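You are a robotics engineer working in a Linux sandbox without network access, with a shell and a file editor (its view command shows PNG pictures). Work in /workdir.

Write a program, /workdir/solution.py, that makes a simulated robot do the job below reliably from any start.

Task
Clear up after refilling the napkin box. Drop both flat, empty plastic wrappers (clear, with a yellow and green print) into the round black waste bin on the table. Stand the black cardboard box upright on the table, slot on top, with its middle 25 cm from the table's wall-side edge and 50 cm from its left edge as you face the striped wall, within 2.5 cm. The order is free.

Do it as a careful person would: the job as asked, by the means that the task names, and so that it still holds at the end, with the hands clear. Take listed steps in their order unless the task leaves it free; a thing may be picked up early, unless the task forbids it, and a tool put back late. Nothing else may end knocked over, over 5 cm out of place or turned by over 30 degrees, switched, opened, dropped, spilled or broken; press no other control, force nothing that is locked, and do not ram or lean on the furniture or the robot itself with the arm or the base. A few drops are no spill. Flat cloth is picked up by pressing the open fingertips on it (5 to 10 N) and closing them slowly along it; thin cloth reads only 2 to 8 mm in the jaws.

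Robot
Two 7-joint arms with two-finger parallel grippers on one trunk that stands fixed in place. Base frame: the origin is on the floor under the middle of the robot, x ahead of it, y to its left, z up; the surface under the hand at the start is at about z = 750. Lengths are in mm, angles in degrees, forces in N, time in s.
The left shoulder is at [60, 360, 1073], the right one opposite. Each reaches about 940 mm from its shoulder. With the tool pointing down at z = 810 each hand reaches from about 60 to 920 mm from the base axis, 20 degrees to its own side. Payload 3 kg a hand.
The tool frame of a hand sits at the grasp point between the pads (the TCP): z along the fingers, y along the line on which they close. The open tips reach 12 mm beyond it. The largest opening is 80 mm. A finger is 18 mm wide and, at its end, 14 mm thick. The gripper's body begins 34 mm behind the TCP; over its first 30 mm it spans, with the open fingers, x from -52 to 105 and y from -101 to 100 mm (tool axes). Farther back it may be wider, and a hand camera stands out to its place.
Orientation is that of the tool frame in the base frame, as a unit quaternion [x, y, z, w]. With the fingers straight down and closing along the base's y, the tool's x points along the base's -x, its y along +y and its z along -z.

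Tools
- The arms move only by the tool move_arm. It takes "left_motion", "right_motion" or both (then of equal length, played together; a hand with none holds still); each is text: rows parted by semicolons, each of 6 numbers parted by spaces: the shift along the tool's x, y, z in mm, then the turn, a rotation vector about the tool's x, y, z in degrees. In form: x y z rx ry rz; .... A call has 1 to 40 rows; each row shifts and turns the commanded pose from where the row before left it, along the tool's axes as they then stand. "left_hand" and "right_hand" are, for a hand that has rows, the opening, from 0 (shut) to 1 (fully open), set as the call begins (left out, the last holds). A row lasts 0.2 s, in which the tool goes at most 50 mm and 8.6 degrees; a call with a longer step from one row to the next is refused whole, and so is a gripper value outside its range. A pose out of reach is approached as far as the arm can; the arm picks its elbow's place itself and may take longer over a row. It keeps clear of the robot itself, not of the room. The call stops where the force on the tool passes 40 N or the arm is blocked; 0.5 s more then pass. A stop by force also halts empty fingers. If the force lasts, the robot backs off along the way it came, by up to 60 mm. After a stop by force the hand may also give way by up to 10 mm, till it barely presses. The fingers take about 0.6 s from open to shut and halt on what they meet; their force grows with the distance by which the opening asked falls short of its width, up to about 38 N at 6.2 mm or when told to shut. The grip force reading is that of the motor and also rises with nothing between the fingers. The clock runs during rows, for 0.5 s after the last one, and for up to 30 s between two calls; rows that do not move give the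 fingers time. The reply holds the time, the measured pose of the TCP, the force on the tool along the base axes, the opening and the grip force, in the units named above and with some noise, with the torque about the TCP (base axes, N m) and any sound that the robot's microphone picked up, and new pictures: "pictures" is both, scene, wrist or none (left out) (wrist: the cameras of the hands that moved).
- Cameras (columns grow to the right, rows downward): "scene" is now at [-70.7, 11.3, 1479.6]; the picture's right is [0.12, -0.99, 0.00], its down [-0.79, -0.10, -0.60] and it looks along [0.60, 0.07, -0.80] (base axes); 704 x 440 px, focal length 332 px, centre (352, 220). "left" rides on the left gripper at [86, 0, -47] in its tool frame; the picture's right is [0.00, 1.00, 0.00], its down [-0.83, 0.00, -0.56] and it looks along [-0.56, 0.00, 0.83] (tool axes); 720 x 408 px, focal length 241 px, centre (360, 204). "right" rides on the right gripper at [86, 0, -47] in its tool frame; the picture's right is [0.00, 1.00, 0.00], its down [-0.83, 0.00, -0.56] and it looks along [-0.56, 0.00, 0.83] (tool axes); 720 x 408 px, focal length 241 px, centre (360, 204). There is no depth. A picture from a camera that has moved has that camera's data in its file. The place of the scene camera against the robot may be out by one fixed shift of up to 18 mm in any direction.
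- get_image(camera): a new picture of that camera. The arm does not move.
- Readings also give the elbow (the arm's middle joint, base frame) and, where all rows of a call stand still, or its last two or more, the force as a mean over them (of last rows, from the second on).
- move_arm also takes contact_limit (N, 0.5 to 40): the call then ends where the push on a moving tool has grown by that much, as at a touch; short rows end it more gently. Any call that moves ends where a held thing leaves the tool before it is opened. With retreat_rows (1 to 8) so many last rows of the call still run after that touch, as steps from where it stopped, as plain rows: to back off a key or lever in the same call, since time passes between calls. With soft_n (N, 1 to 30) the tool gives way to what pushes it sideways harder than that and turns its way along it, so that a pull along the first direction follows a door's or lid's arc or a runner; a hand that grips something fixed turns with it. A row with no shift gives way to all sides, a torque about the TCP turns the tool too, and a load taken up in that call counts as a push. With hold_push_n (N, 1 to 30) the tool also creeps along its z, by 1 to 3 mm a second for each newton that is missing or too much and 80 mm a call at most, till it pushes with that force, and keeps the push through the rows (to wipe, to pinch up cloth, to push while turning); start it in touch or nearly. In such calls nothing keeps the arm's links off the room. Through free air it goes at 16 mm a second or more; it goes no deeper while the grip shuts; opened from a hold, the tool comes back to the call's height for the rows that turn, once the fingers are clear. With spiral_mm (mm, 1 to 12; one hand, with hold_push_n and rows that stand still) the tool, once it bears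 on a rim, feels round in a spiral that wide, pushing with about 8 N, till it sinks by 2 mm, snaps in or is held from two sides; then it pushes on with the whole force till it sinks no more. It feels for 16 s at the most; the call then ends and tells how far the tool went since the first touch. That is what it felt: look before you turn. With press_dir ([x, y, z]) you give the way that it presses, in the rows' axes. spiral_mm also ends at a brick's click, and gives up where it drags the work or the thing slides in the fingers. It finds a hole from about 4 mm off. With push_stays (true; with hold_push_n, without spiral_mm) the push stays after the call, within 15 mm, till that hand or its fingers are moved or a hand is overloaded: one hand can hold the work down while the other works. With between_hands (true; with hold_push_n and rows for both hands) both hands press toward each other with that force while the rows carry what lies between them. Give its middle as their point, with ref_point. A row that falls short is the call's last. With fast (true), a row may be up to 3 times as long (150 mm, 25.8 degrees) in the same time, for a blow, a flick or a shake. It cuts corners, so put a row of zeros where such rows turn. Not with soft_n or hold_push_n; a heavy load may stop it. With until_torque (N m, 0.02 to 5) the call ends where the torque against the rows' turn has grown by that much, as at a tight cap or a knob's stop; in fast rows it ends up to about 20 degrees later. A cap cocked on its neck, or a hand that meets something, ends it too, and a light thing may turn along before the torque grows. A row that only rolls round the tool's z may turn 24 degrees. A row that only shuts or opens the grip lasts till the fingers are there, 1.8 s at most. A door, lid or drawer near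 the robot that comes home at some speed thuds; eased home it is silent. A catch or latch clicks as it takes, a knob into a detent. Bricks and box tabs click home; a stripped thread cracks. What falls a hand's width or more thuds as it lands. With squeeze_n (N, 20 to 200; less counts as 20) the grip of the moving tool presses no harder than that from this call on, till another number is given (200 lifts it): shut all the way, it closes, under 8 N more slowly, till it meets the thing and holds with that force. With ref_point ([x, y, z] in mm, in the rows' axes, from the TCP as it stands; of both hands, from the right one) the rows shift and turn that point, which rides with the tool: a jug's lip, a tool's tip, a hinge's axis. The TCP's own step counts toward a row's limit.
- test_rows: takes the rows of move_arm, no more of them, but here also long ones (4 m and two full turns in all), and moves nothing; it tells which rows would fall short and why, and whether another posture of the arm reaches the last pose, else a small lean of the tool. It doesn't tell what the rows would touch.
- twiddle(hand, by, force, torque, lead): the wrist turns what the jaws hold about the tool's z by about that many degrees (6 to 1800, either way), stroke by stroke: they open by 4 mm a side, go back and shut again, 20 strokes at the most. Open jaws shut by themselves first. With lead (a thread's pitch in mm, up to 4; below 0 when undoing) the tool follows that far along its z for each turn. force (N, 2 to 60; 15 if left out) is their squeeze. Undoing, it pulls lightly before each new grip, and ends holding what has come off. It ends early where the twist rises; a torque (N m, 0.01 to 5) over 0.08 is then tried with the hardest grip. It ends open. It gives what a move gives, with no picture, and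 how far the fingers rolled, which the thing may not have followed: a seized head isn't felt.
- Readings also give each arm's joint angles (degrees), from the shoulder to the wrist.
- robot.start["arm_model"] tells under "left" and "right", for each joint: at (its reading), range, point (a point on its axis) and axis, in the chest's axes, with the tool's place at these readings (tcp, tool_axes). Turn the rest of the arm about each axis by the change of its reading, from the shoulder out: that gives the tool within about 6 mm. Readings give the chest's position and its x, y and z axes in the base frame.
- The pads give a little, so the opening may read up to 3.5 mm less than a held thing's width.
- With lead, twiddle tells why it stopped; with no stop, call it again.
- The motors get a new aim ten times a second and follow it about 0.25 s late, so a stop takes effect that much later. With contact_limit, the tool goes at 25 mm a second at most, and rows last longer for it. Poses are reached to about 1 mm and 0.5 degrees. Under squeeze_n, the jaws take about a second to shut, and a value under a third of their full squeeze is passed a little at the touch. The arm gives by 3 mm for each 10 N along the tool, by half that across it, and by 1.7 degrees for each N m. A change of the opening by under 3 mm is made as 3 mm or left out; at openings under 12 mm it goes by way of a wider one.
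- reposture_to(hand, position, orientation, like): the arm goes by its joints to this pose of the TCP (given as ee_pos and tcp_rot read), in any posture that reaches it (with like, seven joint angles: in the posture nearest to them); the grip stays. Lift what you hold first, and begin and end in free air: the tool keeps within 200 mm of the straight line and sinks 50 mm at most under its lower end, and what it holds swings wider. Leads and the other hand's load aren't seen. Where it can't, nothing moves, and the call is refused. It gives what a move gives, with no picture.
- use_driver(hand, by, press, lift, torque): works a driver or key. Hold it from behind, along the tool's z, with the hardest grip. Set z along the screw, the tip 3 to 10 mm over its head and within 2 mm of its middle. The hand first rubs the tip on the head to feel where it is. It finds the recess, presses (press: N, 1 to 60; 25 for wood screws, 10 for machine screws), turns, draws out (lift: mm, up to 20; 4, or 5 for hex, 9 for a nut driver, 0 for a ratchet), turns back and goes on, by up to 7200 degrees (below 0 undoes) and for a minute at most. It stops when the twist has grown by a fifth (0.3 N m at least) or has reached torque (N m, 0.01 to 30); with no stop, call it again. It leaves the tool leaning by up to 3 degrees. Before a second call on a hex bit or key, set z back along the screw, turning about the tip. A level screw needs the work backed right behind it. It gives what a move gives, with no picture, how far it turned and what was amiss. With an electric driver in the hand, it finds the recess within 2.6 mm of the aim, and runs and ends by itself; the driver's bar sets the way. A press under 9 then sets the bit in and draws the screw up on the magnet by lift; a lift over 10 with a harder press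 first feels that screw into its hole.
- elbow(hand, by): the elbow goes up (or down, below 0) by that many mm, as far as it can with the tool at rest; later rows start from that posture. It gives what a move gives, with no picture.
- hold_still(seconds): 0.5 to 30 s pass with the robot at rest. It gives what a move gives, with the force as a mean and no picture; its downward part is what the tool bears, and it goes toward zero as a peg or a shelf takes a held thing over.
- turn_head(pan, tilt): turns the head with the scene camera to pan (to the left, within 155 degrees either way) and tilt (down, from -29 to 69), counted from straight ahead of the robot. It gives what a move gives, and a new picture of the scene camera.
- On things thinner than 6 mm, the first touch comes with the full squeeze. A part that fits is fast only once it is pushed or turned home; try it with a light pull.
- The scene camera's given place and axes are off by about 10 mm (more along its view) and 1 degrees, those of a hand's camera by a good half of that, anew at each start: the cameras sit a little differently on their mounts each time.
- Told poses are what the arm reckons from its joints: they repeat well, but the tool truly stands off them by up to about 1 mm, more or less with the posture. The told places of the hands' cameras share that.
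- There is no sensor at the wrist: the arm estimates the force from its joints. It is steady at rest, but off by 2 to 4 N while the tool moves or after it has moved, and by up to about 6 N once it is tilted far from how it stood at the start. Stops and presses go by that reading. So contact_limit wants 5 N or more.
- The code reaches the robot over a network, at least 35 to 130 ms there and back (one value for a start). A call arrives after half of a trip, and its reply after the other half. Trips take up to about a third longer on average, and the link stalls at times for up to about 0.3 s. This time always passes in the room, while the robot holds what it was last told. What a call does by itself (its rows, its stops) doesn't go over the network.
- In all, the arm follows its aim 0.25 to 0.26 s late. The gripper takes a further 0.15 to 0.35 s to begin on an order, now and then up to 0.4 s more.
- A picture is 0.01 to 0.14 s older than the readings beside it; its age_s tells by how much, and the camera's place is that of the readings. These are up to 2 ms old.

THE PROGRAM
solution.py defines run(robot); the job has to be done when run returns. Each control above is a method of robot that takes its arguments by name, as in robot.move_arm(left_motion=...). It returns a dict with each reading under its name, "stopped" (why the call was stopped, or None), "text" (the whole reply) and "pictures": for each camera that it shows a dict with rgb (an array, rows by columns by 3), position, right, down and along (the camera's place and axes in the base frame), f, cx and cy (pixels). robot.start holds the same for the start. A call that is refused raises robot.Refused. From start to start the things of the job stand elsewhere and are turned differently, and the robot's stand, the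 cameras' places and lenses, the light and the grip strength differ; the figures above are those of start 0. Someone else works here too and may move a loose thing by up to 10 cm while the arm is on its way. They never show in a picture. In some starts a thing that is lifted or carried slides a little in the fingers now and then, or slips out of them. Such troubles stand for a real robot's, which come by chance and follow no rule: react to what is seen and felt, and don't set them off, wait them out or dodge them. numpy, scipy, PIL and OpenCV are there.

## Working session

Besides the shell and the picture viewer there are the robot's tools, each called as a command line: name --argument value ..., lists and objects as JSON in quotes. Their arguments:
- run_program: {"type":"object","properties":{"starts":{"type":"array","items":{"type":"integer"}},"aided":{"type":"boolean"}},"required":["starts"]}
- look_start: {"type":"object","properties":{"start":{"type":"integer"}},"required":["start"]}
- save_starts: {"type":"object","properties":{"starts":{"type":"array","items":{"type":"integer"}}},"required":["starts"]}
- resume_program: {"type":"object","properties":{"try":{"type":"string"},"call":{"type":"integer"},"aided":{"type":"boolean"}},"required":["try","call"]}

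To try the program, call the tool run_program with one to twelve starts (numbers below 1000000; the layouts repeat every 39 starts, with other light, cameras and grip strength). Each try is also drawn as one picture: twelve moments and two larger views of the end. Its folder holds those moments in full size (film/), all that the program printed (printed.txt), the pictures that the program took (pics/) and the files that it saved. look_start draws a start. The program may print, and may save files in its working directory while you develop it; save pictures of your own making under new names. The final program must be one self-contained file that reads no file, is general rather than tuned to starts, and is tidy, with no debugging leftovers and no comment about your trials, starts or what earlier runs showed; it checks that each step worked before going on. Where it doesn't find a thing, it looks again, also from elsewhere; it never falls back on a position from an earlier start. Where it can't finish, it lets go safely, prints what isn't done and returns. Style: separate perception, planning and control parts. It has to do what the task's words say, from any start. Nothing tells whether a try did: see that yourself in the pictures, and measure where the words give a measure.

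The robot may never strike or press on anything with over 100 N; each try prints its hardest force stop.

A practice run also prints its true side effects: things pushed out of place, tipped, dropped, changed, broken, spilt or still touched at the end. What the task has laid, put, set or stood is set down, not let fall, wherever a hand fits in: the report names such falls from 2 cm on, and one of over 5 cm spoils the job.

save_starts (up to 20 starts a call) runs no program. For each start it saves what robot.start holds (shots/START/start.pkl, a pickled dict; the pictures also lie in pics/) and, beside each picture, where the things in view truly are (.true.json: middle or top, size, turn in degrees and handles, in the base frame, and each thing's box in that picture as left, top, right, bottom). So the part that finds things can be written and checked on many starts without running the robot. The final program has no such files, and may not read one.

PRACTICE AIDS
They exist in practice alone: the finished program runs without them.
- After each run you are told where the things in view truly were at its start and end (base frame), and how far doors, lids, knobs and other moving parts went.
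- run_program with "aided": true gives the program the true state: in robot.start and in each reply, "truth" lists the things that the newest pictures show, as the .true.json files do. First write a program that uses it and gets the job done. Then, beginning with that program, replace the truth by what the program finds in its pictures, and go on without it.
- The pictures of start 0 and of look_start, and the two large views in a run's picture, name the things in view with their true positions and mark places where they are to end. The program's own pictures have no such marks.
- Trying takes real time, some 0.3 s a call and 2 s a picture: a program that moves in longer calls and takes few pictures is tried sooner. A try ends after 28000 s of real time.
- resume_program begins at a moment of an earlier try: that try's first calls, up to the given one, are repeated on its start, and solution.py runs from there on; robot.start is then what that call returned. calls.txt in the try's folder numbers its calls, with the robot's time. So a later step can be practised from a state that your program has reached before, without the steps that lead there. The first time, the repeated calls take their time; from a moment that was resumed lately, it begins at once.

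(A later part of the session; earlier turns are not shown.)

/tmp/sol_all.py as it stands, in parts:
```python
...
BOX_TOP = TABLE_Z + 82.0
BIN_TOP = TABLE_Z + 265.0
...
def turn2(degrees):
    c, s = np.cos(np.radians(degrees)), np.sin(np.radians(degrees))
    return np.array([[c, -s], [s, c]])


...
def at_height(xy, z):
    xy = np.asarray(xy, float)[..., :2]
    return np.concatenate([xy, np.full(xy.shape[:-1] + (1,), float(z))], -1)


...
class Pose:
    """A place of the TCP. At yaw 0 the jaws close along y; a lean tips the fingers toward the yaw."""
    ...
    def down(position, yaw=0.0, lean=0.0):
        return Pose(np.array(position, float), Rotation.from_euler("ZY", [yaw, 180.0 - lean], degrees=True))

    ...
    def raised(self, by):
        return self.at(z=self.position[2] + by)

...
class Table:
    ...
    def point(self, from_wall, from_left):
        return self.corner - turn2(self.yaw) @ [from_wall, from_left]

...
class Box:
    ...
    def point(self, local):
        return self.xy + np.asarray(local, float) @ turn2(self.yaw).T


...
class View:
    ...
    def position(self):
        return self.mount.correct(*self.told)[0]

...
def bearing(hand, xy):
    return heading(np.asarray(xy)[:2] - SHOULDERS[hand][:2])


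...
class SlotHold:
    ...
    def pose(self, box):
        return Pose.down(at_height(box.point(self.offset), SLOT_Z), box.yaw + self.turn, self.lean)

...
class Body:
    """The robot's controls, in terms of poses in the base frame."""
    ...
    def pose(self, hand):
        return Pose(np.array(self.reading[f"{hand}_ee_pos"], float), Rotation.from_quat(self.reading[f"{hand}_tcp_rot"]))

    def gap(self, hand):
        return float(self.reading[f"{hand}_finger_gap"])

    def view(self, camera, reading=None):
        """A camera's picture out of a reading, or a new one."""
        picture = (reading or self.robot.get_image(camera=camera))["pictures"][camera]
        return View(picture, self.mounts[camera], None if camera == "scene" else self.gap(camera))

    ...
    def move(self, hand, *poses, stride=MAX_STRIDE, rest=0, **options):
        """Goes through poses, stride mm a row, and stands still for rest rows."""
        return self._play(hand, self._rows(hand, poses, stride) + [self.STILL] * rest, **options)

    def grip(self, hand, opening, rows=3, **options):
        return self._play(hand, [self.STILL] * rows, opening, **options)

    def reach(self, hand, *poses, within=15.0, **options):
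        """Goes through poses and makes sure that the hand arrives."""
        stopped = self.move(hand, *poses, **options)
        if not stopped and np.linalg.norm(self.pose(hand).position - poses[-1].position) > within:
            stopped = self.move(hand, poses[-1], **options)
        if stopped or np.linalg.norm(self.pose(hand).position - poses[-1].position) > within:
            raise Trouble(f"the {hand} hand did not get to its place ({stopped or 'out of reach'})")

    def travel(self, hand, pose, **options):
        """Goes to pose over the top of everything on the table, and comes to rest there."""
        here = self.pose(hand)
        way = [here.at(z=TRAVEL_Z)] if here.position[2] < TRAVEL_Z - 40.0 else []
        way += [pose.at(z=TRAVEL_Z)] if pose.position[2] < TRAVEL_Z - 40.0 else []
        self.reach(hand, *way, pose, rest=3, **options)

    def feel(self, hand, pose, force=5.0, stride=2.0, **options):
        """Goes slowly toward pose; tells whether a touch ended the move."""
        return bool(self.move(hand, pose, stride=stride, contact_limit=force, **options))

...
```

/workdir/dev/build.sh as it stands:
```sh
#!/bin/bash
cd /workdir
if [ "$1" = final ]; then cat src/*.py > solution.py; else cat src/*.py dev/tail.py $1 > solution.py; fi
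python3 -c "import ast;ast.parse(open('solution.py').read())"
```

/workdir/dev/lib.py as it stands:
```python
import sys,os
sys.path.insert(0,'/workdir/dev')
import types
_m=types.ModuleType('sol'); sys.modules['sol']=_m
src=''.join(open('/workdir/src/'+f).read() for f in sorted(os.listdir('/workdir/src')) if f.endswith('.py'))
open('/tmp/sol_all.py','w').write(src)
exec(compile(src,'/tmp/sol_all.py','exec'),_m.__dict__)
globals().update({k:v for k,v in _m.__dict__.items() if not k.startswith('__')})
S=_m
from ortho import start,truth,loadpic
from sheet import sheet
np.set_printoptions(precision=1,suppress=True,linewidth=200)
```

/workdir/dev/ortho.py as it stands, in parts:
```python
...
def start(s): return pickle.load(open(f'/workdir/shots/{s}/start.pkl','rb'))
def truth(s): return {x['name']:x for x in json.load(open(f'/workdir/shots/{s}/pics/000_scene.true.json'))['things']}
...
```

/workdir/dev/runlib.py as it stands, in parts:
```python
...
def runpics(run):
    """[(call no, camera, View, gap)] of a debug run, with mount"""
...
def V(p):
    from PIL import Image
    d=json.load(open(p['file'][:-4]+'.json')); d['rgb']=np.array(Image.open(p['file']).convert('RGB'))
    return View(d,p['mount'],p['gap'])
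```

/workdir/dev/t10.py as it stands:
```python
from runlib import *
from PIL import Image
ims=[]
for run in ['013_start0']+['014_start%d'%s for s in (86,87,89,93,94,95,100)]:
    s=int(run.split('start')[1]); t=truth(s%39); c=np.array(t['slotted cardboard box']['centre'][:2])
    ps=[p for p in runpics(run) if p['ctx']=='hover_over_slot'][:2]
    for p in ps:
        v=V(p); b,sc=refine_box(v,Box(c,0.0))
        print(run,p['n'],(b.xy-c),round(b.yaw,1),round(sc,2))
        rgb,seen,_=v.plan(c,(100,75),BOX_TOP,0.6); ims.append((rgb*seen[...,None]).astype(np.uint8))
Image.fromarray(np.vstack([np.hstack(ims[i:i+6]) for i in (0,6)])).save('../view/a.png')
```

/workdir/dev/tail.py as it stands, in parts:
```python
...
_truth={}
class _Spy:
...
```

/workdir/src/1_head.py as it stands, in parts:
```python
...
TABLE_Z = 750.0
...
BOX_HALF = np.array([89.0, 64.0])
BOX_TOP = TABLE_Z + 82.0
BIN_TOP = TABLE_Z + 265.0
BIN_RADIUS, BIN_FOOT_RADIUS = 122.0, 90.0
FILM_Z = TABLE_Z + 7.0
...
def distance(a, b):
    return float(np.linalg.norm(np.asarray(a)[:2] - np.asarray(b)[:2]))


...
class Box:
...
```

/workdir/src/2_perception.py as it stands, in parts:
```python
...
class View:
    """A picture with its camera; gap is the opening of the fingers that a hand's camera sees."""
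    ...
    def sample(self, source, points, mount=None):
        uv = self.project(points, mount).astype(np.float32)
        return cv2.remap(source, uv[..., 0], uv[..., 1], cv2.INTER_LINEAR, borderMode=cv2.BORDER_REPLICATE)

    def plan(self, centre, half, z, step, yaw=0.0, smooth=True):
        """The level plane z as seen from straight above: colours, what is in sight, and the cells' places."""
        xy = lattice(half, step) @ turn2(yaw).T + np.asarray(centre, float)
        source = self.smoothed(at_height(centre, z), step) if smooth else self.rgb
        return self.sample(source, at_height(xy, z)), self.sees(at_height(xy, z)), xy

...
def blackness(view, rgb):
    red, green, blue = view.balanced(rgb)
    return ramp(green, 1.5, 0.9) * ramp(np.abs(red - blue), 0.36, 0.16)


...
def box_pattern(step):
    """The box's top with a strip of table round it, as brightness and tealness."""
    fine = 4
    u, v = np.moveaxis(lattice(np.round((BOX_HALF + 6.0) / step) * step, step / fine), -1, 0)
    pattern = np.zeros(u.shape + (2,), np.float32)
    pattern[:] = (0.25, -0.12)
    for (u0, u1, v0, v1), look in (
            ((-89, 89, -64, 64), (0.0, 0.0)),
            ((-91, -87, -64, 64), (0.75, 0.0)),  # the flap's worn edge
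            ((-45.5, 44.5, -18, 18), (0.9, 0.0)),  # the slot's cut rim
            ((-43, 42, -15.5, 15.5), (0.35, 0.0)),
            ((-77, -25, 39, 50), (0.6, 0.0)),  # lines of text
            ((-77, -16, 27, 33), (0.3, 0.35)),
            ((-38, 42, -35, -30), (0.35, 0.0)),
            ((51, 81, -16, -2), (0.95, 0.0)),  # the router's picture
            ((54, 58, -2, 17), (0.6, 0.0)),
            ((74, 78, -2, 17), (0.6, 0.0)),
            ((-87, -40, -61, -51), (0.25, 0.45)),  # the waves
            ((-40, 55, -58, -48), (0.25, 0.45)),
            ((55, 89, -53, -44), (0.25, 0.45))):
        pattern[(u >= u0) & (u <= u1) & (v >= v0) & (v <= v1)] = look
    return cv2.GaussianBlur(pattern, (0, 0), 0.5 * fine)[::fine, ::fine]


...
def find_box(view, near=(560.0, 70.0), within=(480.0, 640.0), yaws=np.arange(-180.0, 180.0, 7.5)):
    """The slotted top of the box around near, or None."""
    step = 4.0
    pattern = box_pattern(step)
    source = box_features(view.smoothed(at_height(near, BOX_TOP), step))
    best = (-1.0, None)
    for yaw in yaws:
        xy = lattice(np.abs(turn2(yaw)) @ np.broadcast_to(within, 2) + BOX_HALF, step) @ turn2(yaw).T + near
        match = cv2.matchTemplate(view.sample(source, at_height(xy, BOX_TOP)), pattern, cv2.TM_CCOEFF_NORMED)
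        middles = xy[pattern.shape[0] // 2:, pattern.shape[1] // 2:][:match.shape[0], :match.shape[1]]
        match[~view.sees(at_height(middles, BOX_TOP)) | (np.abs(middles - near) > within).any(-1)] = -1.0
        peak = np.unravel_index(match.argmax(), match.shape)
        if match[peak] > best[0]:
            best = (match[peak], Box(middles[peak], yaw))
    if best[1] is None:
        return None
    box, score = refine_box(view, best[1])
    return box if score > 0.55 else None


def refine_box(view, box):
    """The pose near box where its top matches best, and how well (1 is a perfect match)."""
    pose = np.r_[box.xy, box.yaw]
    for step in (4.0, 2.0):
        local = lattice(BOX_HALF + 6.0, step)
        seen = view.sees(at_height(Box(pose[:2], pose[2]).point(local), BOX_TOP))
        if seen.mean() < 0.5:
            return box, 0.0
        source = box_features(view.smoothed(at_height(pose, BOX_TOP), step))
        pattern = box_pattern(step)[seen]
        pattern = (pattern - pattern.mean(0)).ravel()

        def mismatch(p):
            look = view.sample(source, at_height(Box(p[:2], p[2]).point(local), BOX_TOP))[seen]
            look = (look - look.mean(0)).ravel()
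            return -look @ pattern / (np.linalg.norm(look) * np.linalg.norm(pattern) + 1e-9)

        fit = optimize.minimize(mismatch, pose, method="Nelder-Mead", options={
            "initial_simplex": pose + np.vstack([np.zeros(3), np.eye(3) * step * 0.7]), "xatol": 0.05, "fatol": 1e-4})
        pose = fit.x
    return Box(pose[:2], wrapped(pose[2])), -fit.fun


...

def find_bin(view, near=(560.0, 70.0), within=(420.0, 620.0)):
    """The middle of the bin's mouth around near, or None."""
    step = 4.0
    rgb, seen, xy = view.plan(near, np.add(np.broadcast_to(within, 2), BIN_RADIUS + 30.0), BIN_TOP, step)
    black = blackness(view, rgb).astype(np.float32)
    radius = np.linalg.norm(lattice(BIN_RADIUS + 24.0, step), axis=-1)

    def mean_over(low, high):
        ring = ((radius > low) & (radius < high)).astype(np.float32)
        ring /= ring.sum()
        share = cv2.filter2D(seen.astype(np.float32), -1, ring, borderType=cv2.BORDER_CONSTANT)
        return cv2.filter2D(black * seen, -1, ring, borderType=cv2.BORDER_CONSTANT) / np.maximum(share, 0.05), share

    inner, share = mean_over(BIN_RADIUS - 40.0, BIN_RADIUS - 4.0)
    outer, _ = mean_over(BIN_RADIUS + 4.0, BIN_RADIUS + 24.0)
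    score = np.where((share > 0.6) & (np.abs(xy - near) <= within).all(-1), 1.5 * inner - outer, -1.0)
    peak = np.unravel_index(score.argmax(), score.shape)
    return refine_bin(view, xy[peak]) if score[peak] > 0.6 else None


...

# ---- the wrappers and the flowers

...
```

View /workdir/view/a.png

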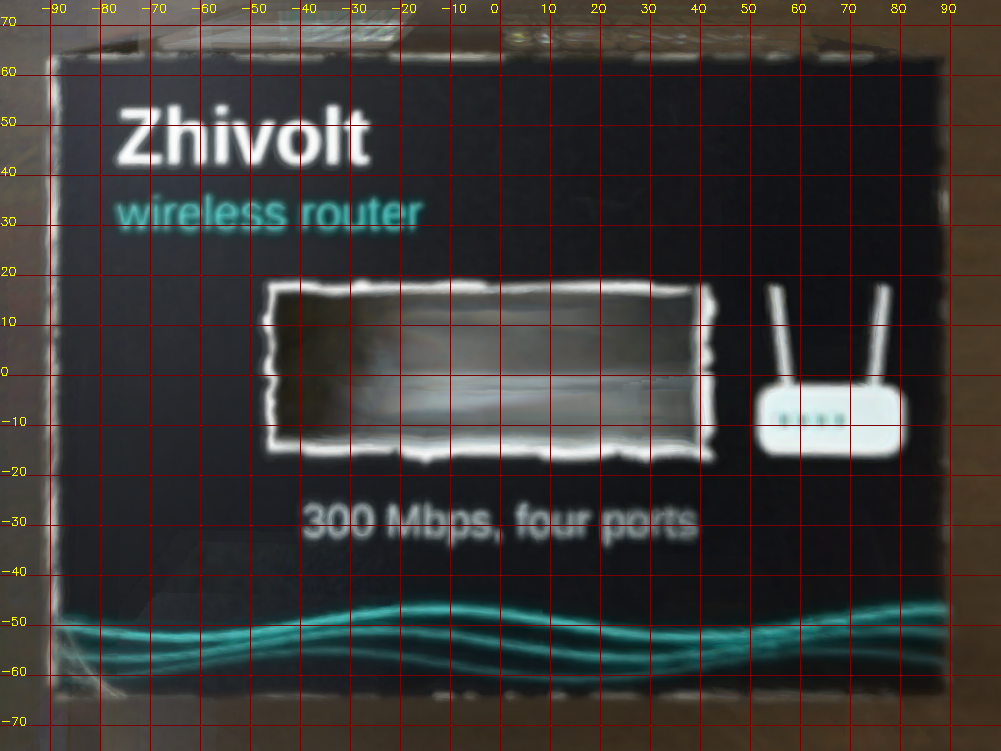

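```bash
cd /workdir && python3 - <<'E'
p='src/2_perception.py'; s=open(p).read()
a=s.index("            ((-45.5, 44.5, -18, 18)"); b=s.index("        pattern[(u >= u0)")
s=s[:a]+'''            ((-47, 43, -16.5, 18.5), (0.9, 0.0)),  # the slot's cut rim
            ((-44, 40, -14, 16), (0.35, 0.0)),
            ((-77, -26, 42, 52), (0.7, 0.0)),  # lines of text
            ((-77, -16, 29, 35), (0.35, 0.3)),
            ((-39, 40, -32.5, -26.5), (0.45, 0.0)),
            ((51.5, 81.5, -16, -2), (1.0, 0.0)),  # the router's picture
            ((54.5, 58, -2, 18), (0.65, 0.0)),
            ((74.5, 78, -2, 18), (0.65, 0.0)),
            ((-87, -42, -59, -50), (0.25, 0.3)),  # the waves
            ((-42, 12, -56, -46), (0.25, 0.3)),
            ((12, 56, -60, -51), (0.25, 0.3)),
            ((56, 89, -56, -46), (0.25, 0.3))):
'''+s[b:]
s=s.replace('''        if seen.mean() < 0.5:
            return box, 0.0
''','''        if seen.mean() < 0.5:
            return box, 0.0
        seen &= (np.abs(local) < BOX_HALF - 1.0).all(-1) & (np.abs(local - SLOT_MIDDLE) > SLOT_HALF - 2.0).any(-1)
''')
s=s.replace('"""The pose near box where its top matches best, and how well (1 is a perfect match)."""','"""The pose near box where the print round the slot matches best, and how well (1 is a perfect match)."""')
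open(p,'w').write(s)
p='src/1_head.py'; s=open(p).read()
s=s.replace("BOX_TOP = TABLE_Z + 82.0\n","BOX_TOP = TABLE_Z + 82.0\nSLOT_MIDDLE, SLOT_HALF = np.array([-2.0, 1.0]), np.array([42.0, 15.0])\n")
open(p,'w').write(s)
E
cd dev; python3 t10.py; cat > t12.py <<'E'
from runlib import *
rng=np.random.default_rng(0)
S.SC=[]
for run in ['013_start0']+['014_start%d'%s for s in (86,87,89,93,94,95,100)]:
    s=int(run.split('start')[1]); t=truth(s%39); c=np.array(t['slotted cardboard box']['centre'][:2])
    ps=[p for p in runpics(run) if p['ctx']=='measure_table'][:4]
    for p in ps:
        v=V(p); b,sc=refine_box(v,Box(c,0.0))
        f=find_box(v)
        # false positives: search away from the box
        o=S.refine_box; fs=[]
        def spy(view,box):
            r=o(view,box); fs.append((round(r[1],2),distance(r[0].xy,c)>30)); return r
        S.refine_box=spy
        for q in ((600,450),(600,-250),(850,300),(330,450)):
            if distance(q,c)>200: find_box(v,np.array(q,float),100.0)
        S.refine_box=o
        print(run,p['n'],(b.xy-c),round(b.yaw,1),round(sc,2),f and (f.xy-c),'false',max([a for a,b in fs if b]+[0]))
E
python3 t12.py
```

```text
013_start0 12 [-1.9  0.1] 0.1 0.87
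013_start0 14 [-1.9  0.2] 0.2 0.86
014_start86 12 [-0.3 -0.9] -0.1 0.86
014_start86 14 [-0.4 -0.6] -0.1 0.79
014_start87 12 [-0.4 -0.5] -0.1 0.91
014_start87 14 [-0.3 -0.4] -0.2 0.9
014_start89 12 [-0.5 -0.7] -0.2 0.88
014_start89 14 [-0.5 -0.6] -0.2 0.87
014_start93 12 [-1.  -0.1] -0.1 0.9
014_start93 14 [-1.1 -0. ] -0.1 0.8
014_start94 12 [-0.2  0.7] -0.0 0.85
014_start94 14 [-0.5  0. ] -0.1 0.87
014_start95 12 [-0.1  0.9] -0.2 0.82
014_start95 14 [0.  1.2] -0.2 0.75
014_start100 12 [-0.7  1.6] -0.1 0.86
014_start100 14 [-0.5  1.8] -0.1 0.72
013_start0 3 [-1.8  0.5] -0.1 0.91 [-1.8  0.5] false 0.33
013_start0 5 [-1.9  0.2] 0.0 0.89 [-1.9  0.2] false 0.27
013_start0 7 [0. 0.] 0.0 0.0 None false 0.32
013_start0 9 [-2.3  0.1] -0.1 0.91 [-2.3  0.1] false 0.32
014_start86 3 [-0.8 -0.5] -0.3 0.84 [-0.8 -0.5] false 0.22
014_start86 5 [-1.1 -0.4] -0.1 0.91 [-1.1 -0.4] false 0.13
014_start86 7 [0. 0.] 0.0 0.0 None false 0.33
014_start86 9 [-0.8 -0.6] -0.0 0.89 [-0.9 -0.6] false 0.4
014_start87 3 [ 0.9 -0.5] -0.1 0.87 [ 0.9 -0.6] false 0.41
014_start87 5 [ 0.1 -0.5] -0.2 0.91 [ 0.1 -0.5] false 0.28
014_start87 7 [0. 0.] 0.0 0.0 None false 0.33
014_start87 9 [ 0.5 -0.6] -0.1 0.88 [ 0.6 -0.7] false 0.33
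014_start89 3 [-0.3 -1.3] -0.2 0.91 [-0.3 -1.3] false 0.37
014_start89 5 [-0.4 -1.3] -0.2 0.89 [-0.4 -1.3] false 0.28
014_start89 7 [0. 0.] 0.0 0.0 None false 0.31
014_start89 9 [-0.4 -1.6] -0.2 0.91 [-0.4 -1.7] false 0.28
014_start93 3 [-1.2  0. ] -0.1 0.89 [-1.2  0. ] false 0.35
014_start93 5 [-0.8  0.3] -0.0 0.88 [-0.8  0.2] false 0.44
014_start93 7 [0. 0.] 0.0 0.0 None false 0.32
014_start93 9 [0. 0.] 0.0 0.0 None false 0.48
014_start94 3 [-0.3  0.5] -0.0 0.88 [-0.4  0.4] false 0.34
014_start94 5 [-0.3  0.6] -0.0 0.86 [-0.3  0.6] false 0.45
014_start94 7 [0. 0.] 0.0 0.0 None false 0.32
014_start94 9 [-0.2  0.4] -0.2 0.9 [-0.2  0.4] false 0.47
014_start95 3 [-0.6  0.8] -0.1 0.84 [-0.5  0.8] false 0.38
014_start95 5 [-0.6  1.1] -0.2 0.88 [-0.6  1.1] false 0.36
014_start95 7 [0.1 1. ] -0.2 0.89 [0.1 1. ] false 0.32
014_start95 9 [-0.5  1. ] -0.2 0.89 [-0.6  1. ] false 0.39
014_start100 3 [-0.7  1.8] -0.1 0.89 [-0.7  1.8] false 0.38
014_start100 5 [-0.6  1.7] -0.1 0.91 [-0.7  1.7] false 0.13
014_start100 7 [-0.9  1.4] -0.0 0.93 [-0.9  1.4] false 0.33
014_start100 9 [-0.7  1.4] -0.1 0.92 [-0.7  1.5] false 0.32
```

```bash
cd /workdir && python3 - <<'E'
p='src/2_perception.py'; s=open(p).read()
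s=s.replace('''        pattern = box_pattern(step)[seen]
        pattern = (pattern - pattern.mean(0)).ravel()
''','''        slopes = np.linalg.qr(np.column_stack([np.ones(seen.sum()), local[seen]]))[0]

        def evened(features):
            return (features[seen] - slopes @ (slopes.T @ features[seen])).ravel()

        pattern = evened(box_pattern(step))
''')
s=s.replace('''            look = view.sample(source, at_height(Box(p[:2], p[2]).point(local), BOX_TOP))[seen]
            look = (look - look.mean(0)).ravel()
''','''            look = evened(view.sample(source, at_height(Box(p[:2], p[2]).point(local), BOX_TOP)))
''')
s=s.replace("score > 0.55 else None","score > 0.6 else None")
open(p,'w').write(s)
E
cd dev; python3 t10.py | awk '{printf "%s ",$NF}'; echo; python3 t12.py | awk '{printf "%s ",$NF}'; cat > t13.py <<'E'
from runlib import *
from PIL import Image
def axis(s):
    t=truth(s%39)['waste bin']; return np.array(t['centre'][:2])-10*turn2(t['yaw']+90)@[1,0]
if __name__=='__main__':
  ims=[]
  for run in ['013_start0']+['014_start%d'%s for s in (86,87,89,94,100)]:
    s=int(run.split('start')[1]); c=axis(s); ps=runpics(run)
    sel=[[p for p in ps if p['ctx']=='measure_table'][0],[p for p in ps if p['ctx']=='survey' and p['cam']=='left'][-2],[p for p in ps if p['ctx']=='survey' and p['cam']=='right'][0],[p for p in ps if p['ctx']=='watch_bin'][-1]]
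    col=[]
    for p in sel:
        v=V(p); rgb,seen,_=v.plan(c,170,BIN_TOP,1.4); im=(255*(rgb/255)**0.55*seen[...,None]).astype(np.uint8); n=im.shape[0]//2
        for a in range(0,360,30): cv2.ellipse(im,(n,n),(int(122/1.4),)*2,0,a,a+6,(255,0,0),1)
        col.append(im)
    ims.append(np.vstack(col))
  Image.fromarray(np.hstack(ims)).save('../view/a.png')
E
python3 t13.py
```

```text
0.91 0.88 0.91 0.87 0.93 0.92 0.91 0.9 0.92 0.86 0.9 0.9 0.89 0.85 0.91 0.88 
0.41 0.36 0.36 0.42 0.26 0.13 0.37 0.41 0.43 0.34 0.36 0.35 0.4 0.36 0.36 0.4 0.4 0.45 0.36 0.48 0.4 0.45 0.36 0.48 0.41 0.4 0.36 0.48 0.42 0.12 0.37 0.37 
```

View /workdir/view/a.png

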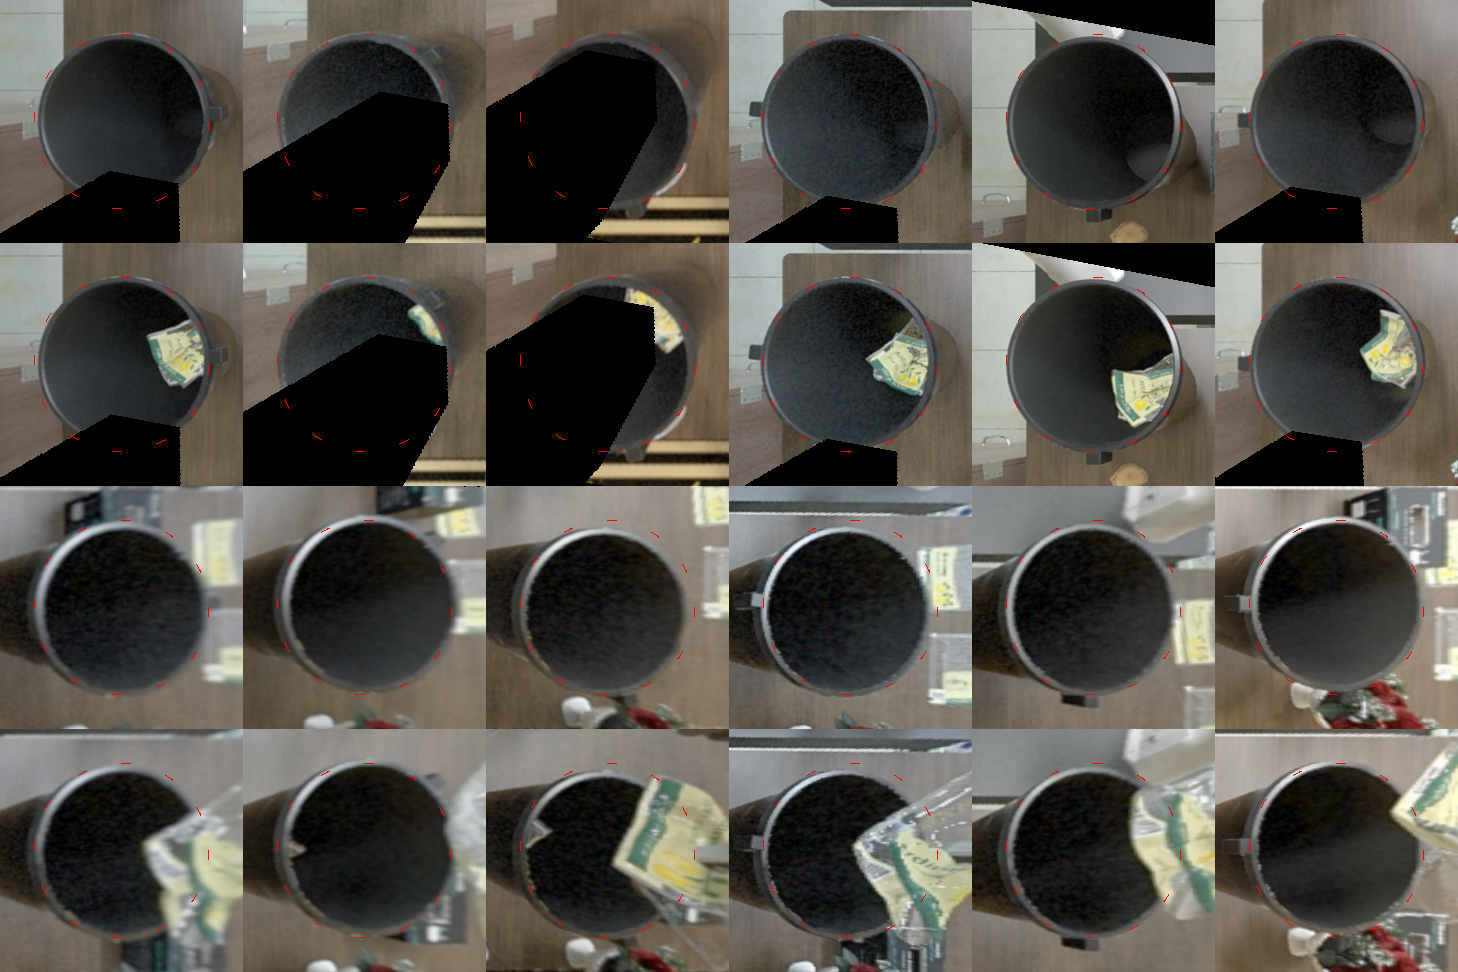

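```bash
cd /workdir && python3 - <<'E'
p='src/2_perception.py'; s=open(p).read()
a=s.index("def find_bin("); b=s.index("# ---- the wrappers and the flowers")
s=s[:a]+'''def find_bin(view, near=(560.0, 70.0), within=(420.0, 620.0), step=2.0):
    """The middle around near about which the most rays cross from a dark mouth onto a rim, or None."""
    border = int((BIN_RADIUS + 10.0) / step)
    rgb, seen, xy = view.plan(near, np.add(np.broadcast_to(within, 2), border * step), BIN_TOP, step)
    rgb = cv2.GaussianBlur(rgb, (0, 0), 1.0)
    light, black = np.log(rgb.mean(-1) + 0.2 * view.wood[1]), blackness(view, rgb).astype(np.float32)

    def at(cells, radius=0.0, angle=0.0):
        i, j = border + np.round(turn2(angle)[:, 0] * radius / step).astype(int)
        return cells[i:i + cells.shape[0] - 2 * border, j:j + cells.shape[1] - 2 * border]

    votes, voters, angles = 0.0, 0.0, np.arange(0.0, 360.0, 6.0)
    for angle in angles:
        in_sight = at(seen, BIN_MOUTH_RADIUS, angle)
        rise = at(light, BIN_MOUTH_RADIUS + 4.0, angle) - at(light, BIN_MOUTH_RADIUS - 4.0, angle)
        dark = np.minimum(at(black, BIN_MOUTH_RADIUS - 10.0, angle), at(black, BIN_MOUTH_RADIUS - 30.0, angle))
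        votes, voters = votes + np.clip(rise / 0.3, -0.5, 1.0) * dark * in_sight, voters + in_sight
    score = votes / np.maximum(voters, 0.7 * len(angles))
    peak = np.unravel_index(score.argmax(), score.shape)
    SC.append(score[peak]); SC.append(np.where(np.linalg.norm(at(xy)-at(xy)[peak],axis=-1)>30,score,0).max())
    return at(xy)[peak] if score[peak] > 0.35 else None


'''+s[b:]
open(p,'w').write(s)
p='src/1_head.py'; s=open(p).read()
s=s.replace("BIN_RADIUS, BIN_FOOT_RADIUS = 122.0, 90.0","BIN_RADIUS, BIN_MOUTH_RADIUS, BIN_FOOT_RADIUS = 122.0, 113.0, 90.0")
open(p,'w').write(s)
E
cd dev; cat > t14.py <<'E'
from runlib import *
from t13 import axis
import time
S.SC=[]
def go(v,c,*a):
    S.SC.clear(); b=find_bin(v,*a)
    return (f"{(b-c).round().astype(int)}" if b is not None else 'None')+f"{S.SC[0]:.2f}/{S.SC[1]:.2f}"
t=time.time()
print('scene',[go(View(start(s)['pictures']['scene']),axis(s)) for s in range(39)],(time.time()-t)/39)
for run in ['013_start0']+['014_start%d'%s for s in (86,87,89,93,94,100)]:
    s=int(run.split('start')[1]); c=axis(s); ps=runpics(run)
    print(run)
    print('  L',*[go(V(p),c,c+[20,20],180.) for p in ps if p['cam']=='left' and p['ctx'] in('survey','measure_table') and abs(p['left'][1]-30)<9])
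    print('  R',*[go(V(p),c,c+[20,20],180.) for p in ps if p['cam']=='right' and p['ctx']=='survey'][:2])
    print('  W',*[go(V(p),c,c+[20,20],180.) for p in ps if p['ctx']=='watch_bin' and p['lgap']<10])
    print('  H',*[go(V(p),c,c+[20,20],180.) for p in ps if p['ctx']=='height_in_bin'])
E
python3 t14.py
```

```text
scene ['[-16 -18]0.92/0.35', '[-16  17]0.91/0.31', '[-26  10]0.68/0.43', '[1 9]0.86/0.34', '[-44   5]0.78/0.28', '[ 6 -3]0.91/0.33', '[-48  10]0.47/0.45', '[ 2 24]0.67/0.29', '[18 -7]0.89/0.27', '[17  1]0.99/0.33', '[-7  4]0.87/0.33', '[-13  -8]0.96/0.32', '[-2 10]0.83/0.31', '[-17  18]0.82/0.36', '[-10  -3]0.84/0.32', '[-5 -2]0.67/0.29', '[  8 -18]0.81/0.39', '[-22   4]0.58/0.36', '[-11   3]0.92/0.30', '[  9 -17]0.97/0.31', '[-11  27]0.69/0.37', '[-5 -1]0.94/0.29', '[-12   2]0.82/0.30', '[ 3 -3]0.94/0.32', '[-19  12]0.83/0.36', '[ 0 17]0.98/0.34', '[ 2 -6]0.94/0.33', '[-1 10]0.87/0.30', '[-13  16]0.71/0.32', '[-16   0]0.63/0.34', '[-12  17]0.79/0.39', '[ 4 -4]0.83/0.32', '[7 6]0.86/0.38', '[-39  26]0.65/0.49', '[-30 -15]0.55/0.31', '[-17   8]0.66/0.39', '[ 3 26]0.90/0.32', '[-10  -8]0.80/0.33', '[-14 -11]0.67/0.32'] 0.3031175136566162
013_start0
  L [-4  4]1.00/0.30 [-4  4]0.99/0.30 [-4  4]0.83/0.28 [-6  4]0.81/0.29
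  R [0 2]1.00/0.33 [2 0]1.00/0.37
  W [0 2]1.00/0.36 [6 2]0.77/0.37 [2 0]0.70/0.38 [0 0]1.00/0.31 [0 2]0.77/0.38
  H [ 0 -2]1.00/0.31 [-2 -4]0.99/0.33 [ 0 -2]1.00/0.30 [ 0 -4]0.98/0.32
014_start86
  L [-4  0]0.76/0.24 [-2  0]0.75/0.24 [-4  0]0.76/0.26 [-4 -8]0.74/0.28 [  2 -10]0.67/0.32
  R [-4 12]1.00/0.30 [-4 12]0.99/0.31
  W [-4  8]0.99/0.29 [-6 10]0.80/0.44 [-4 14]0.98/0.31 [-2 10]0.98/0.34
  H [2 2]0.99/0.33 [ 2 -2]0.96/0.34 [2 2]0.97/0.31 [ 4 -2]0.95/0.35
014_start87
  L [ 2 -2]0.92/0.41 [0 0]0.91/0.37 [2 0]0.74/0.35 [ 2 -2]0.67/0.32
  R [ 6 -2]0.92/0.30 [ 6 -4]0.91/0.36
  W [ 6 -4]0.91/0.30 [ 6 -2]0.68/0.36 [ 6 -2]0.77/0.35 [ 6 -2]0.63/0.39 [ 6 -2]0.60/0.34
  H [4 0]0.73/0.34 [ 8 -8]0.81/0.36 [  6 -12]0.69/0.38 [4 4]0.80/0.31
014_start89
  L [-2 -2]0.99/0.29 [-2 -2]0.99/0.30 [-2 -2]0.82/0.31 [-2 -2]0.81/0.30
  R [ 4 -4]1.00/0.38 [ 4 -4]1.00/0.36
  W [ 4 -4]1.00/0.34 [ 4 -4]0.75/0.39 [ 4 -4]1.00/0.33 [ 4 -4]0.73/0.39
  H [ 0 -6]0.92/0.27 [ 0 -2]0.97/0.29 [-2 -6]0.93/0.27 [ 0 -2]0.96/0.28
014_start93
  L [0 0]0.99/0.39 [0 2]0.98/0.42 [0 0]0.99/0.40 [ 0 -6]0.80/0.38 [2 2]0.80/0.37
  R [-4  8]1.00/0.31 [-4  8]1.00/0.33
  W [-4  8]1.00/0.31 [0 4]0.75/0.37 [-4  6]1.00/0.33 [-2  4]0.75/0.35
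  H [0 2]0.95/0.31 [ 0 -2]0.91/0.32 [0 2]0.92/0.30 [ 0 -2]0.88/0.32
014_start94
  L [0 0]0.98/0.39 [0 0]0.95/0.39 [ 0 -2]0.79/0.39 [0 0]0.79/0.39
  R [ 2 -2]1.00/0.33 [ 2 -2]1.00/0.34
  W [ 2 -2]1.00/0.32 [ 0 -2]0.72/0.36 [ 6 -2]0.82/0.41 [ 2 -2]1.00/0.33 [ 2 -2]0.72/0.36 [ 0 -2]0.62/0.31 [ 2 -2]0.77/0.43
  H [0 2]0.99/0.28 [0 2]1.00/0.30 [-2  0]0.98/0.27 [0 2]0.99/0.29
014_start100
  L [-4  0]1.00/0.31 [0 2]1.00/0.30 [-2  0]1.00/0.32 [-2  2]1.00/0.29 [-4  0]0.81/0.34 [0 2]0.79/0.35
  R [-6  0]1.00/0.31 [-6  4]1.00/0.30
  W [-6  4]0.99/0.31 [-8  0]0.80/0.48 [-6  0]1.00/0.32 [-2  2]0.92/0.38
  H [2 4]0.99/0.25 [2 4]0.98/0.29 [0 4]0.99/0.24 [2 4]0.99/0.29
```

```bash
cd /workdir && sed -i '/SC.append/d; s/if score\[peak\] > 0.35 else None/if score[peak] > 0.5 else None/' src/2_perception.py && awk '/^> pinch/{p=1} p{print} /^[<!] pinch/{p=0}' runs/014_start100/log.txt | cut -c1-260 | sed "s/'left_hand'/h/; s/'hold_push_n'/p/; s/q46 [^{]*//" | head -70; grep -h "40 N\|passed" runs/014_start{86,94}/log.txt | cut -c1-300
```

```text
> pinch
  44 t85.7 left [591.3, 495.2, 812.4] F [0.3, 0.8, -0.9] gap 79.8 {}  
  45 t86.9 left [591.7, 494.4, 786.9] F [-0.8, -0.8, 1.9] gap 79.8 {}  
  46 t90.5 left [591.7, 494.0, 763.4] F [1.5, 0.2, 1.3] gap 79.8 {'contact_limit': 5.0} stopped in row 15 (left hand): the force on the tool changed by as much as was asked; the commanded pose now l 
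      TRUTH 36-napkin pack wrapper [591.0, 490.0, 755.0]   778.0
  47 t91.7 left [592.0, 494.1, 763.3] F [0.4, 0.4, 5.3] gap 79.8 {p: 5.0, h: 1.0}  
  48 t92.7 left [592.3, 494.2, 763.2] F [0.8, 0.2, 4.9] gap 69.9 {p: 5.0, h: 0.875}  
  49 t93.8 left [592.0, 494.3, 763.2] F [1.6, 0.7, 5.0] gap 60.1 {p: 5.0, h: 0.75}  
  50 t95.0 left [592.5, 494.4, 763.3] F [0.8, 0.7, 3.8] gap 50.1 {p: 5.0, h: 0.625}  
      TRUTH 36-napkin pack wrapper [591.0, 491.0, 758.0]   787.0
  51 t96.4 left [592.2, 494.5, 763.2] F [1.6, 1.0, 4.3] gap 40.0 {p: 5.0, h: 0.5}  
  52 t102.0 left [592.2, 494.2, 763.2] F [2.0, 1.0, 3.6] gap 30.2 {p: 5.0, h: 0.375}  
  53 t104.0 left [592.0, 494.2, 763.3] F [1.7, 9.9, 8.5] gap 28.9 {p: 5.0, h: 0.25} stopped in row 1 (left hand): the force on the tool passed its limit at 56 N (the readings are from after the  
  54 t106.7 left [588.4, 494.0, 763.6] F [4.2, -0.4, 3.0] gap 21.7 {} stopped in row 5 (left hand): the arm was blocked; the commanded pose is now the measured one 
      TRUTH 36-napkin pack wrapper [588.0, 493.0, 760.0]   797.0
  55 t108.2 left [585.8, 493.7, 764.0] F [12.0, -12.9, 3.5] gap 18.5 {} stopped in row 4 (left hand): the held thing left the tool; the commanded pose is now the measured one 
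  56 t110.7 left [576.6, 492.3, 770.5] F [3.2, 0.8, 0.3] gap 19.8 {} stopped in row 10 (left hand): the force on the tool passed its limit at 40 N (the readings are from after the 
      TRUTH 36-napkin pack wrapper [570.0, 481.0, 760.0]   787.0
  57 t113.5 left [575.8, 491.1, 804.8] F [0.9, 1.1, -0.3] gap 19.8 {}  
! pinch the fingers did not get hold of a wrapper
> pinch
  66 t128.5 left [570.2, 485.8, 812.4] F [2.2, -1.3, -0.5] gap 80.0 {}  
  67 t129.7 left [570.8, 485.1, 787.1] F [0.7, 0.1, 0.7] gap 80.0 {}  
  68 t133.4 left [571.2, 484.7, 763.4] F [0.4, 0.1, -0.8] gap 80.0 {'contact_limit': 5.0} stopped in row 16 (left hand): the force on the tool changed by as much as was asked; the commanded pose now l 
  69 t134.6 left [571.4, 484.8, 763.2] F [-0.9, -0.4, 6.7] gap 80.0 {p: 6.0, h: 1.0}  
  70 t135.7 left [571.6, 484.9, 763.2] F [0.3, -0.7, 3.9] gap 70.2 {p: 6.0, h: 0.875}  
  71 t141.3 left [571.7, 484.9, 763.2] F [-0.5, -1.0, 6.8] gap 60.2 {p: 6.0, h: 0.75}  
  72 t146.9 left [571.7, 484.8, 763.2] F [0.4, -0.8, 6.6] gap 50.3 {p: 6.0, h: 0.625}  
  73 t148.7 left [571.4, 484.4, 763.2] F [1.4, -0.2, 3.6] gap 39.6 {p: 6.0, h: 0.5}  
  74 t149.9 left [571.7, 484.4, 763.2] F [0.6, -0.2, 5.7] gap 29.9 {p: 6.0, h: 0.375}  
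  75 t151.1 left [571.9, 484.6, 763.2] F [0.4, -0.2, 5.9] gap 20.2 {p: 6.0, h: 0.25}  
      TRUTH 36-napkin pack wrapper [571.0, 485.0, 760.0]   785.0
  76 t152.8 left [571.8, 484.9, 763.2] F [1.8, -0.9, 5.4] gap 9.8 {p: 6.0, h: 0.125}  
  77 t158.4 left [571.6, 484.9, 763.2] F [1.1, -0.3, 5.6] gap 2.1 {p: 6.0, h: 0.0}  
  78 t160.0 left [570.5, 484.5, 798.4] F [0.6, -0.5, -3.7] gap 2.1 {}  
      TRUTH 36-napkin pack wrapper [569.0, 484.0, 794.0]   822.0
< pinch cpu 0.1 
> pinch
  99 t198.2 left [370.0, 475.6, 812.1] F [0.6, 1.3, -0.8] gap 79.6 {}  
  100 t199.3 left [369.0, 476.7, 788.1] F [-0.3, 0.2, -1.2] gap 79.6 {}  
  101 t202.8 left [369.9, 477.4, 765.2] F [1.1, 1.6, 0.2] gap 79.6 {'contact_limit': 5.0} stopped in row 14 (left hand): the force on the tool changed by as much as was asked; the commanded pose now l 
  102 t204.0 left [369.6, 477.4, 764.9] F [1.3, 0.4, 3.7] gap 79.6 {p: 6.0, h: 1.0}  
  103 t205.2 left [369.2, 477.5, 764.7] F [1.5, 0.9, 5.3] gap 69.5 {p: 6.0, h: 0.875}  
      TRUTH spare 12-napkin pack wrapper [360.0, 479.0, 756.0]   775.0
  104 t206.4 left [370.0, 477.6, 764.6] F [0.2, 0.1, 1.6] gap 59.5 {p: 6.0, h: 0.75}  
  105 t207.6 left [369.6, 477.7, 764.5] F [-3.7, -1.0, 15.5] gap 49.7 {p: 6.0, h: 0.625}  
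      TRUTH spare 12-napkin pack wrapper [359.0, 479.0, 760.0]   789.0
  106 t208.7 left [369.2, 477.3, 764.7] F [0.4, -0.1, 2.4] gap 39.6 {p: 6.0, h: 0.5}  
  107 t209.9 left [369.7, 477.3, 764.7] F [1.4, -0.4, 3.2] gap 29.6 {p: 6.0, h: 0.375}  
  108 t211.1 left [369.6, 477.2, 764.7] F [0.5, -0.2, 6.0] gap 19.9 {p: 6.0, h: 0.25}  
  109 t212.1 left [369.9, 477.1, 764.8] F [0.8, -0.4, 6.4] gap 10.0 {p: 6.0, h: 0.125}  
  110 t217.7 left [370.0, 476.9, 764.8] F [0.2, -0.1, 13.1] gap 2.1 {p: 6.0, h: 0.0}  
      TRUTH spare 12-napkin pack wrapper [359.0, 480.0, 763.0]   800.0
  111 t219.2 left [369.0, 476.8, 803.7] F [2.0, 1.1, -2.1] gap 2.1 {}  
      TRUTH spare 12-napkin pack wrapper [358.0, 480.0, 796.0]   837.0
< pinch cpu 0.1 
  78 t135.8 left [362.2, 380.0, 765.7] F [-2.5, -1.6, -0.1] gap 2.1 q46 [158.2, -2.3, 27.6] {'hold_push_n': 5.0, 'left_hand': 0.0} stopped in row 1 (left hand): the force on the tool passed its limit at 40 N (the readings are from after the  
  33 t67.9 left [367.5, 477.8, 765.4] F [-0.2, -0.4, 0.5] gap 69.9 q46 [158.8, 7.2, 18.5] {'hold_push_n': 5.0, 'left_hand': 0.875} stopped in row 1 (left hand): the force on the tool passed its limit at 40 N (the readings are from after the  
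```

```bash
cd /workdir && cat > exp/e6.py <<'E'

import random as _random
def run(robot):
    robot=_Spy(robot); b=Body(robot)
    T={t['name']:t for t in robot.start['truth']}
    top=np.array(T['table']['top'][:2])
    rng=_random.Random(int(abs(robot.start['left_ee_pos'][0])*1000+robot.start['pictures']['scene']['rgb'].sum()))
    names=['36-napkin pack wrapper','spare 12-napkin pack wrapper']; home=[top+[-109,370],top+[-339,359]]
    b.travel('left',Pose.down((*home[0],1100),0),opening=80)
    out=[]
    def steps(push,first=80,step=10):
        for o in np.arange(first-step,-1,-step):
            st=b.grip('left',o,rows=1,hold_push_n=push,squeeze_n=200)
            if st: notes.append(st)
            if b.gap('left')>o+8: notes.append('lag'); break
    def onego(push,sq):
        st=b.grip('left',0,rows=8,hold_push_n=push,squeeze_n=sq)
        if st: notes.append(st); b.grip('left',0,rows=1)
    def plain():
        st=b.grip('left',0,rows=8,squeeze_n=20)
        if st: notes.append(st); b.grip('left',0,rows=1)
    VAR={'A':(80,5,lambda:steps(5)),'B':(80,5,lambda:onego(5,20)),'C':(80,3,lambda:plain()),'D':(50,5,lambda:onego(5,20))}
    order=[]
    for i in range(3):
        ks=list(VAR); rng.shuffle(ks); order+=ks
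    for i,k in enumerate(order):
        w=i%2; notes=[]
        c=np.array(_truth[names[w]]['centre'][:2]) if names[w] in _truth else home[w]
        opening,push,act=VAR[k]
        p=Pose.down(at_height(c,762),bearing('left',c))
        try:
            b.reach('left',p.raised(100),p.raised(26),opening=opening,squeeze_n=200,stride=30)
            b.feel('left',p.raised(-8),stride=4)
            st=b.grip('left',opening,hold_push_n=push)
            if st: notes.append(st)
            t=_time.time(); act(); t=_time.time()-t
            st=b.move('left',b.pose('left').raised(80),stride=10)
            if st: notes.append('UP '+st)
            z=_truth.get(names[w],{}).get('centre',[0,0,0])[2]
            stuck=b.pose('left').position[2]<800
            import re
            out.append(f"{k}{w} g{b.gap('left'):.1f} z{z:.0f} {t:.0f}s "+','.join((re.findall(r'at (\d+) N',n) or [n[-60:-45] if len(n)>60 else n])[0] for n in notes)+(' STUCK' if stuck else ''))
            if stuck: break
            b.move('left',p.raised(20),stride=20); b.grip('left',80,rows=2,squeeze_n=200); b.move('left',p.raised(100))
        except Trouble as e: out.append(f'{k}{w} {e}'[:60]); break
    print(' | '.join(out))
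E
dev/build.sh exp/e6.py; grep -n '"table' shots/0/pics/000_scene.true.json | head -3
```

```text
1:{"time_s": 0.0, "things": [{"name": "spare 12-napkin pack wrapper", "centre": [361.0, 429.0, 753.0], "corners": [[449.0, 343.0, 754.0], [438.0, 523.0, 753.0], [273.0, 513.0, 754.0], [285.0, 333.0, 754.0]], "top_z": 760.0, "box": [173, 214, 258, 272]}, {"name": "waste bin", "centre": [491.0, -196.0, 883.0], "size": [248.0, 261.0, 267.0], "yaw": 4.0, "tilt": 0, "foot_top_z": [750.0, 1017.0], "box": [425, 120, 558, 260]}, {"name": "36-napkin pack wrapper", "centre": [591.0, 440.0, 759.0], "corners": [[682.0, 357.0, 759.0], [683.0, 522.0, 760.0], [503.0, 522.0, 756.0], [503.0, 358.0, 755.0]], "top_z": 774.0, "box": [204, 150, 276, 201]}, {"name": "slotted cardboard box", "centre": [325.0, 66.0, 791.0], "size": [178.0, 128.0, 82.0], "yaw": 0.0, "tilt": 0, "foot_top_z": [750.0, 832.0], "box": [317, 220, 384, 296]}, {"name": "table", "top": [700.0, 70.0, 750.0], "size": [1201.0, 480.0], "yaw": -90.0}]}
```

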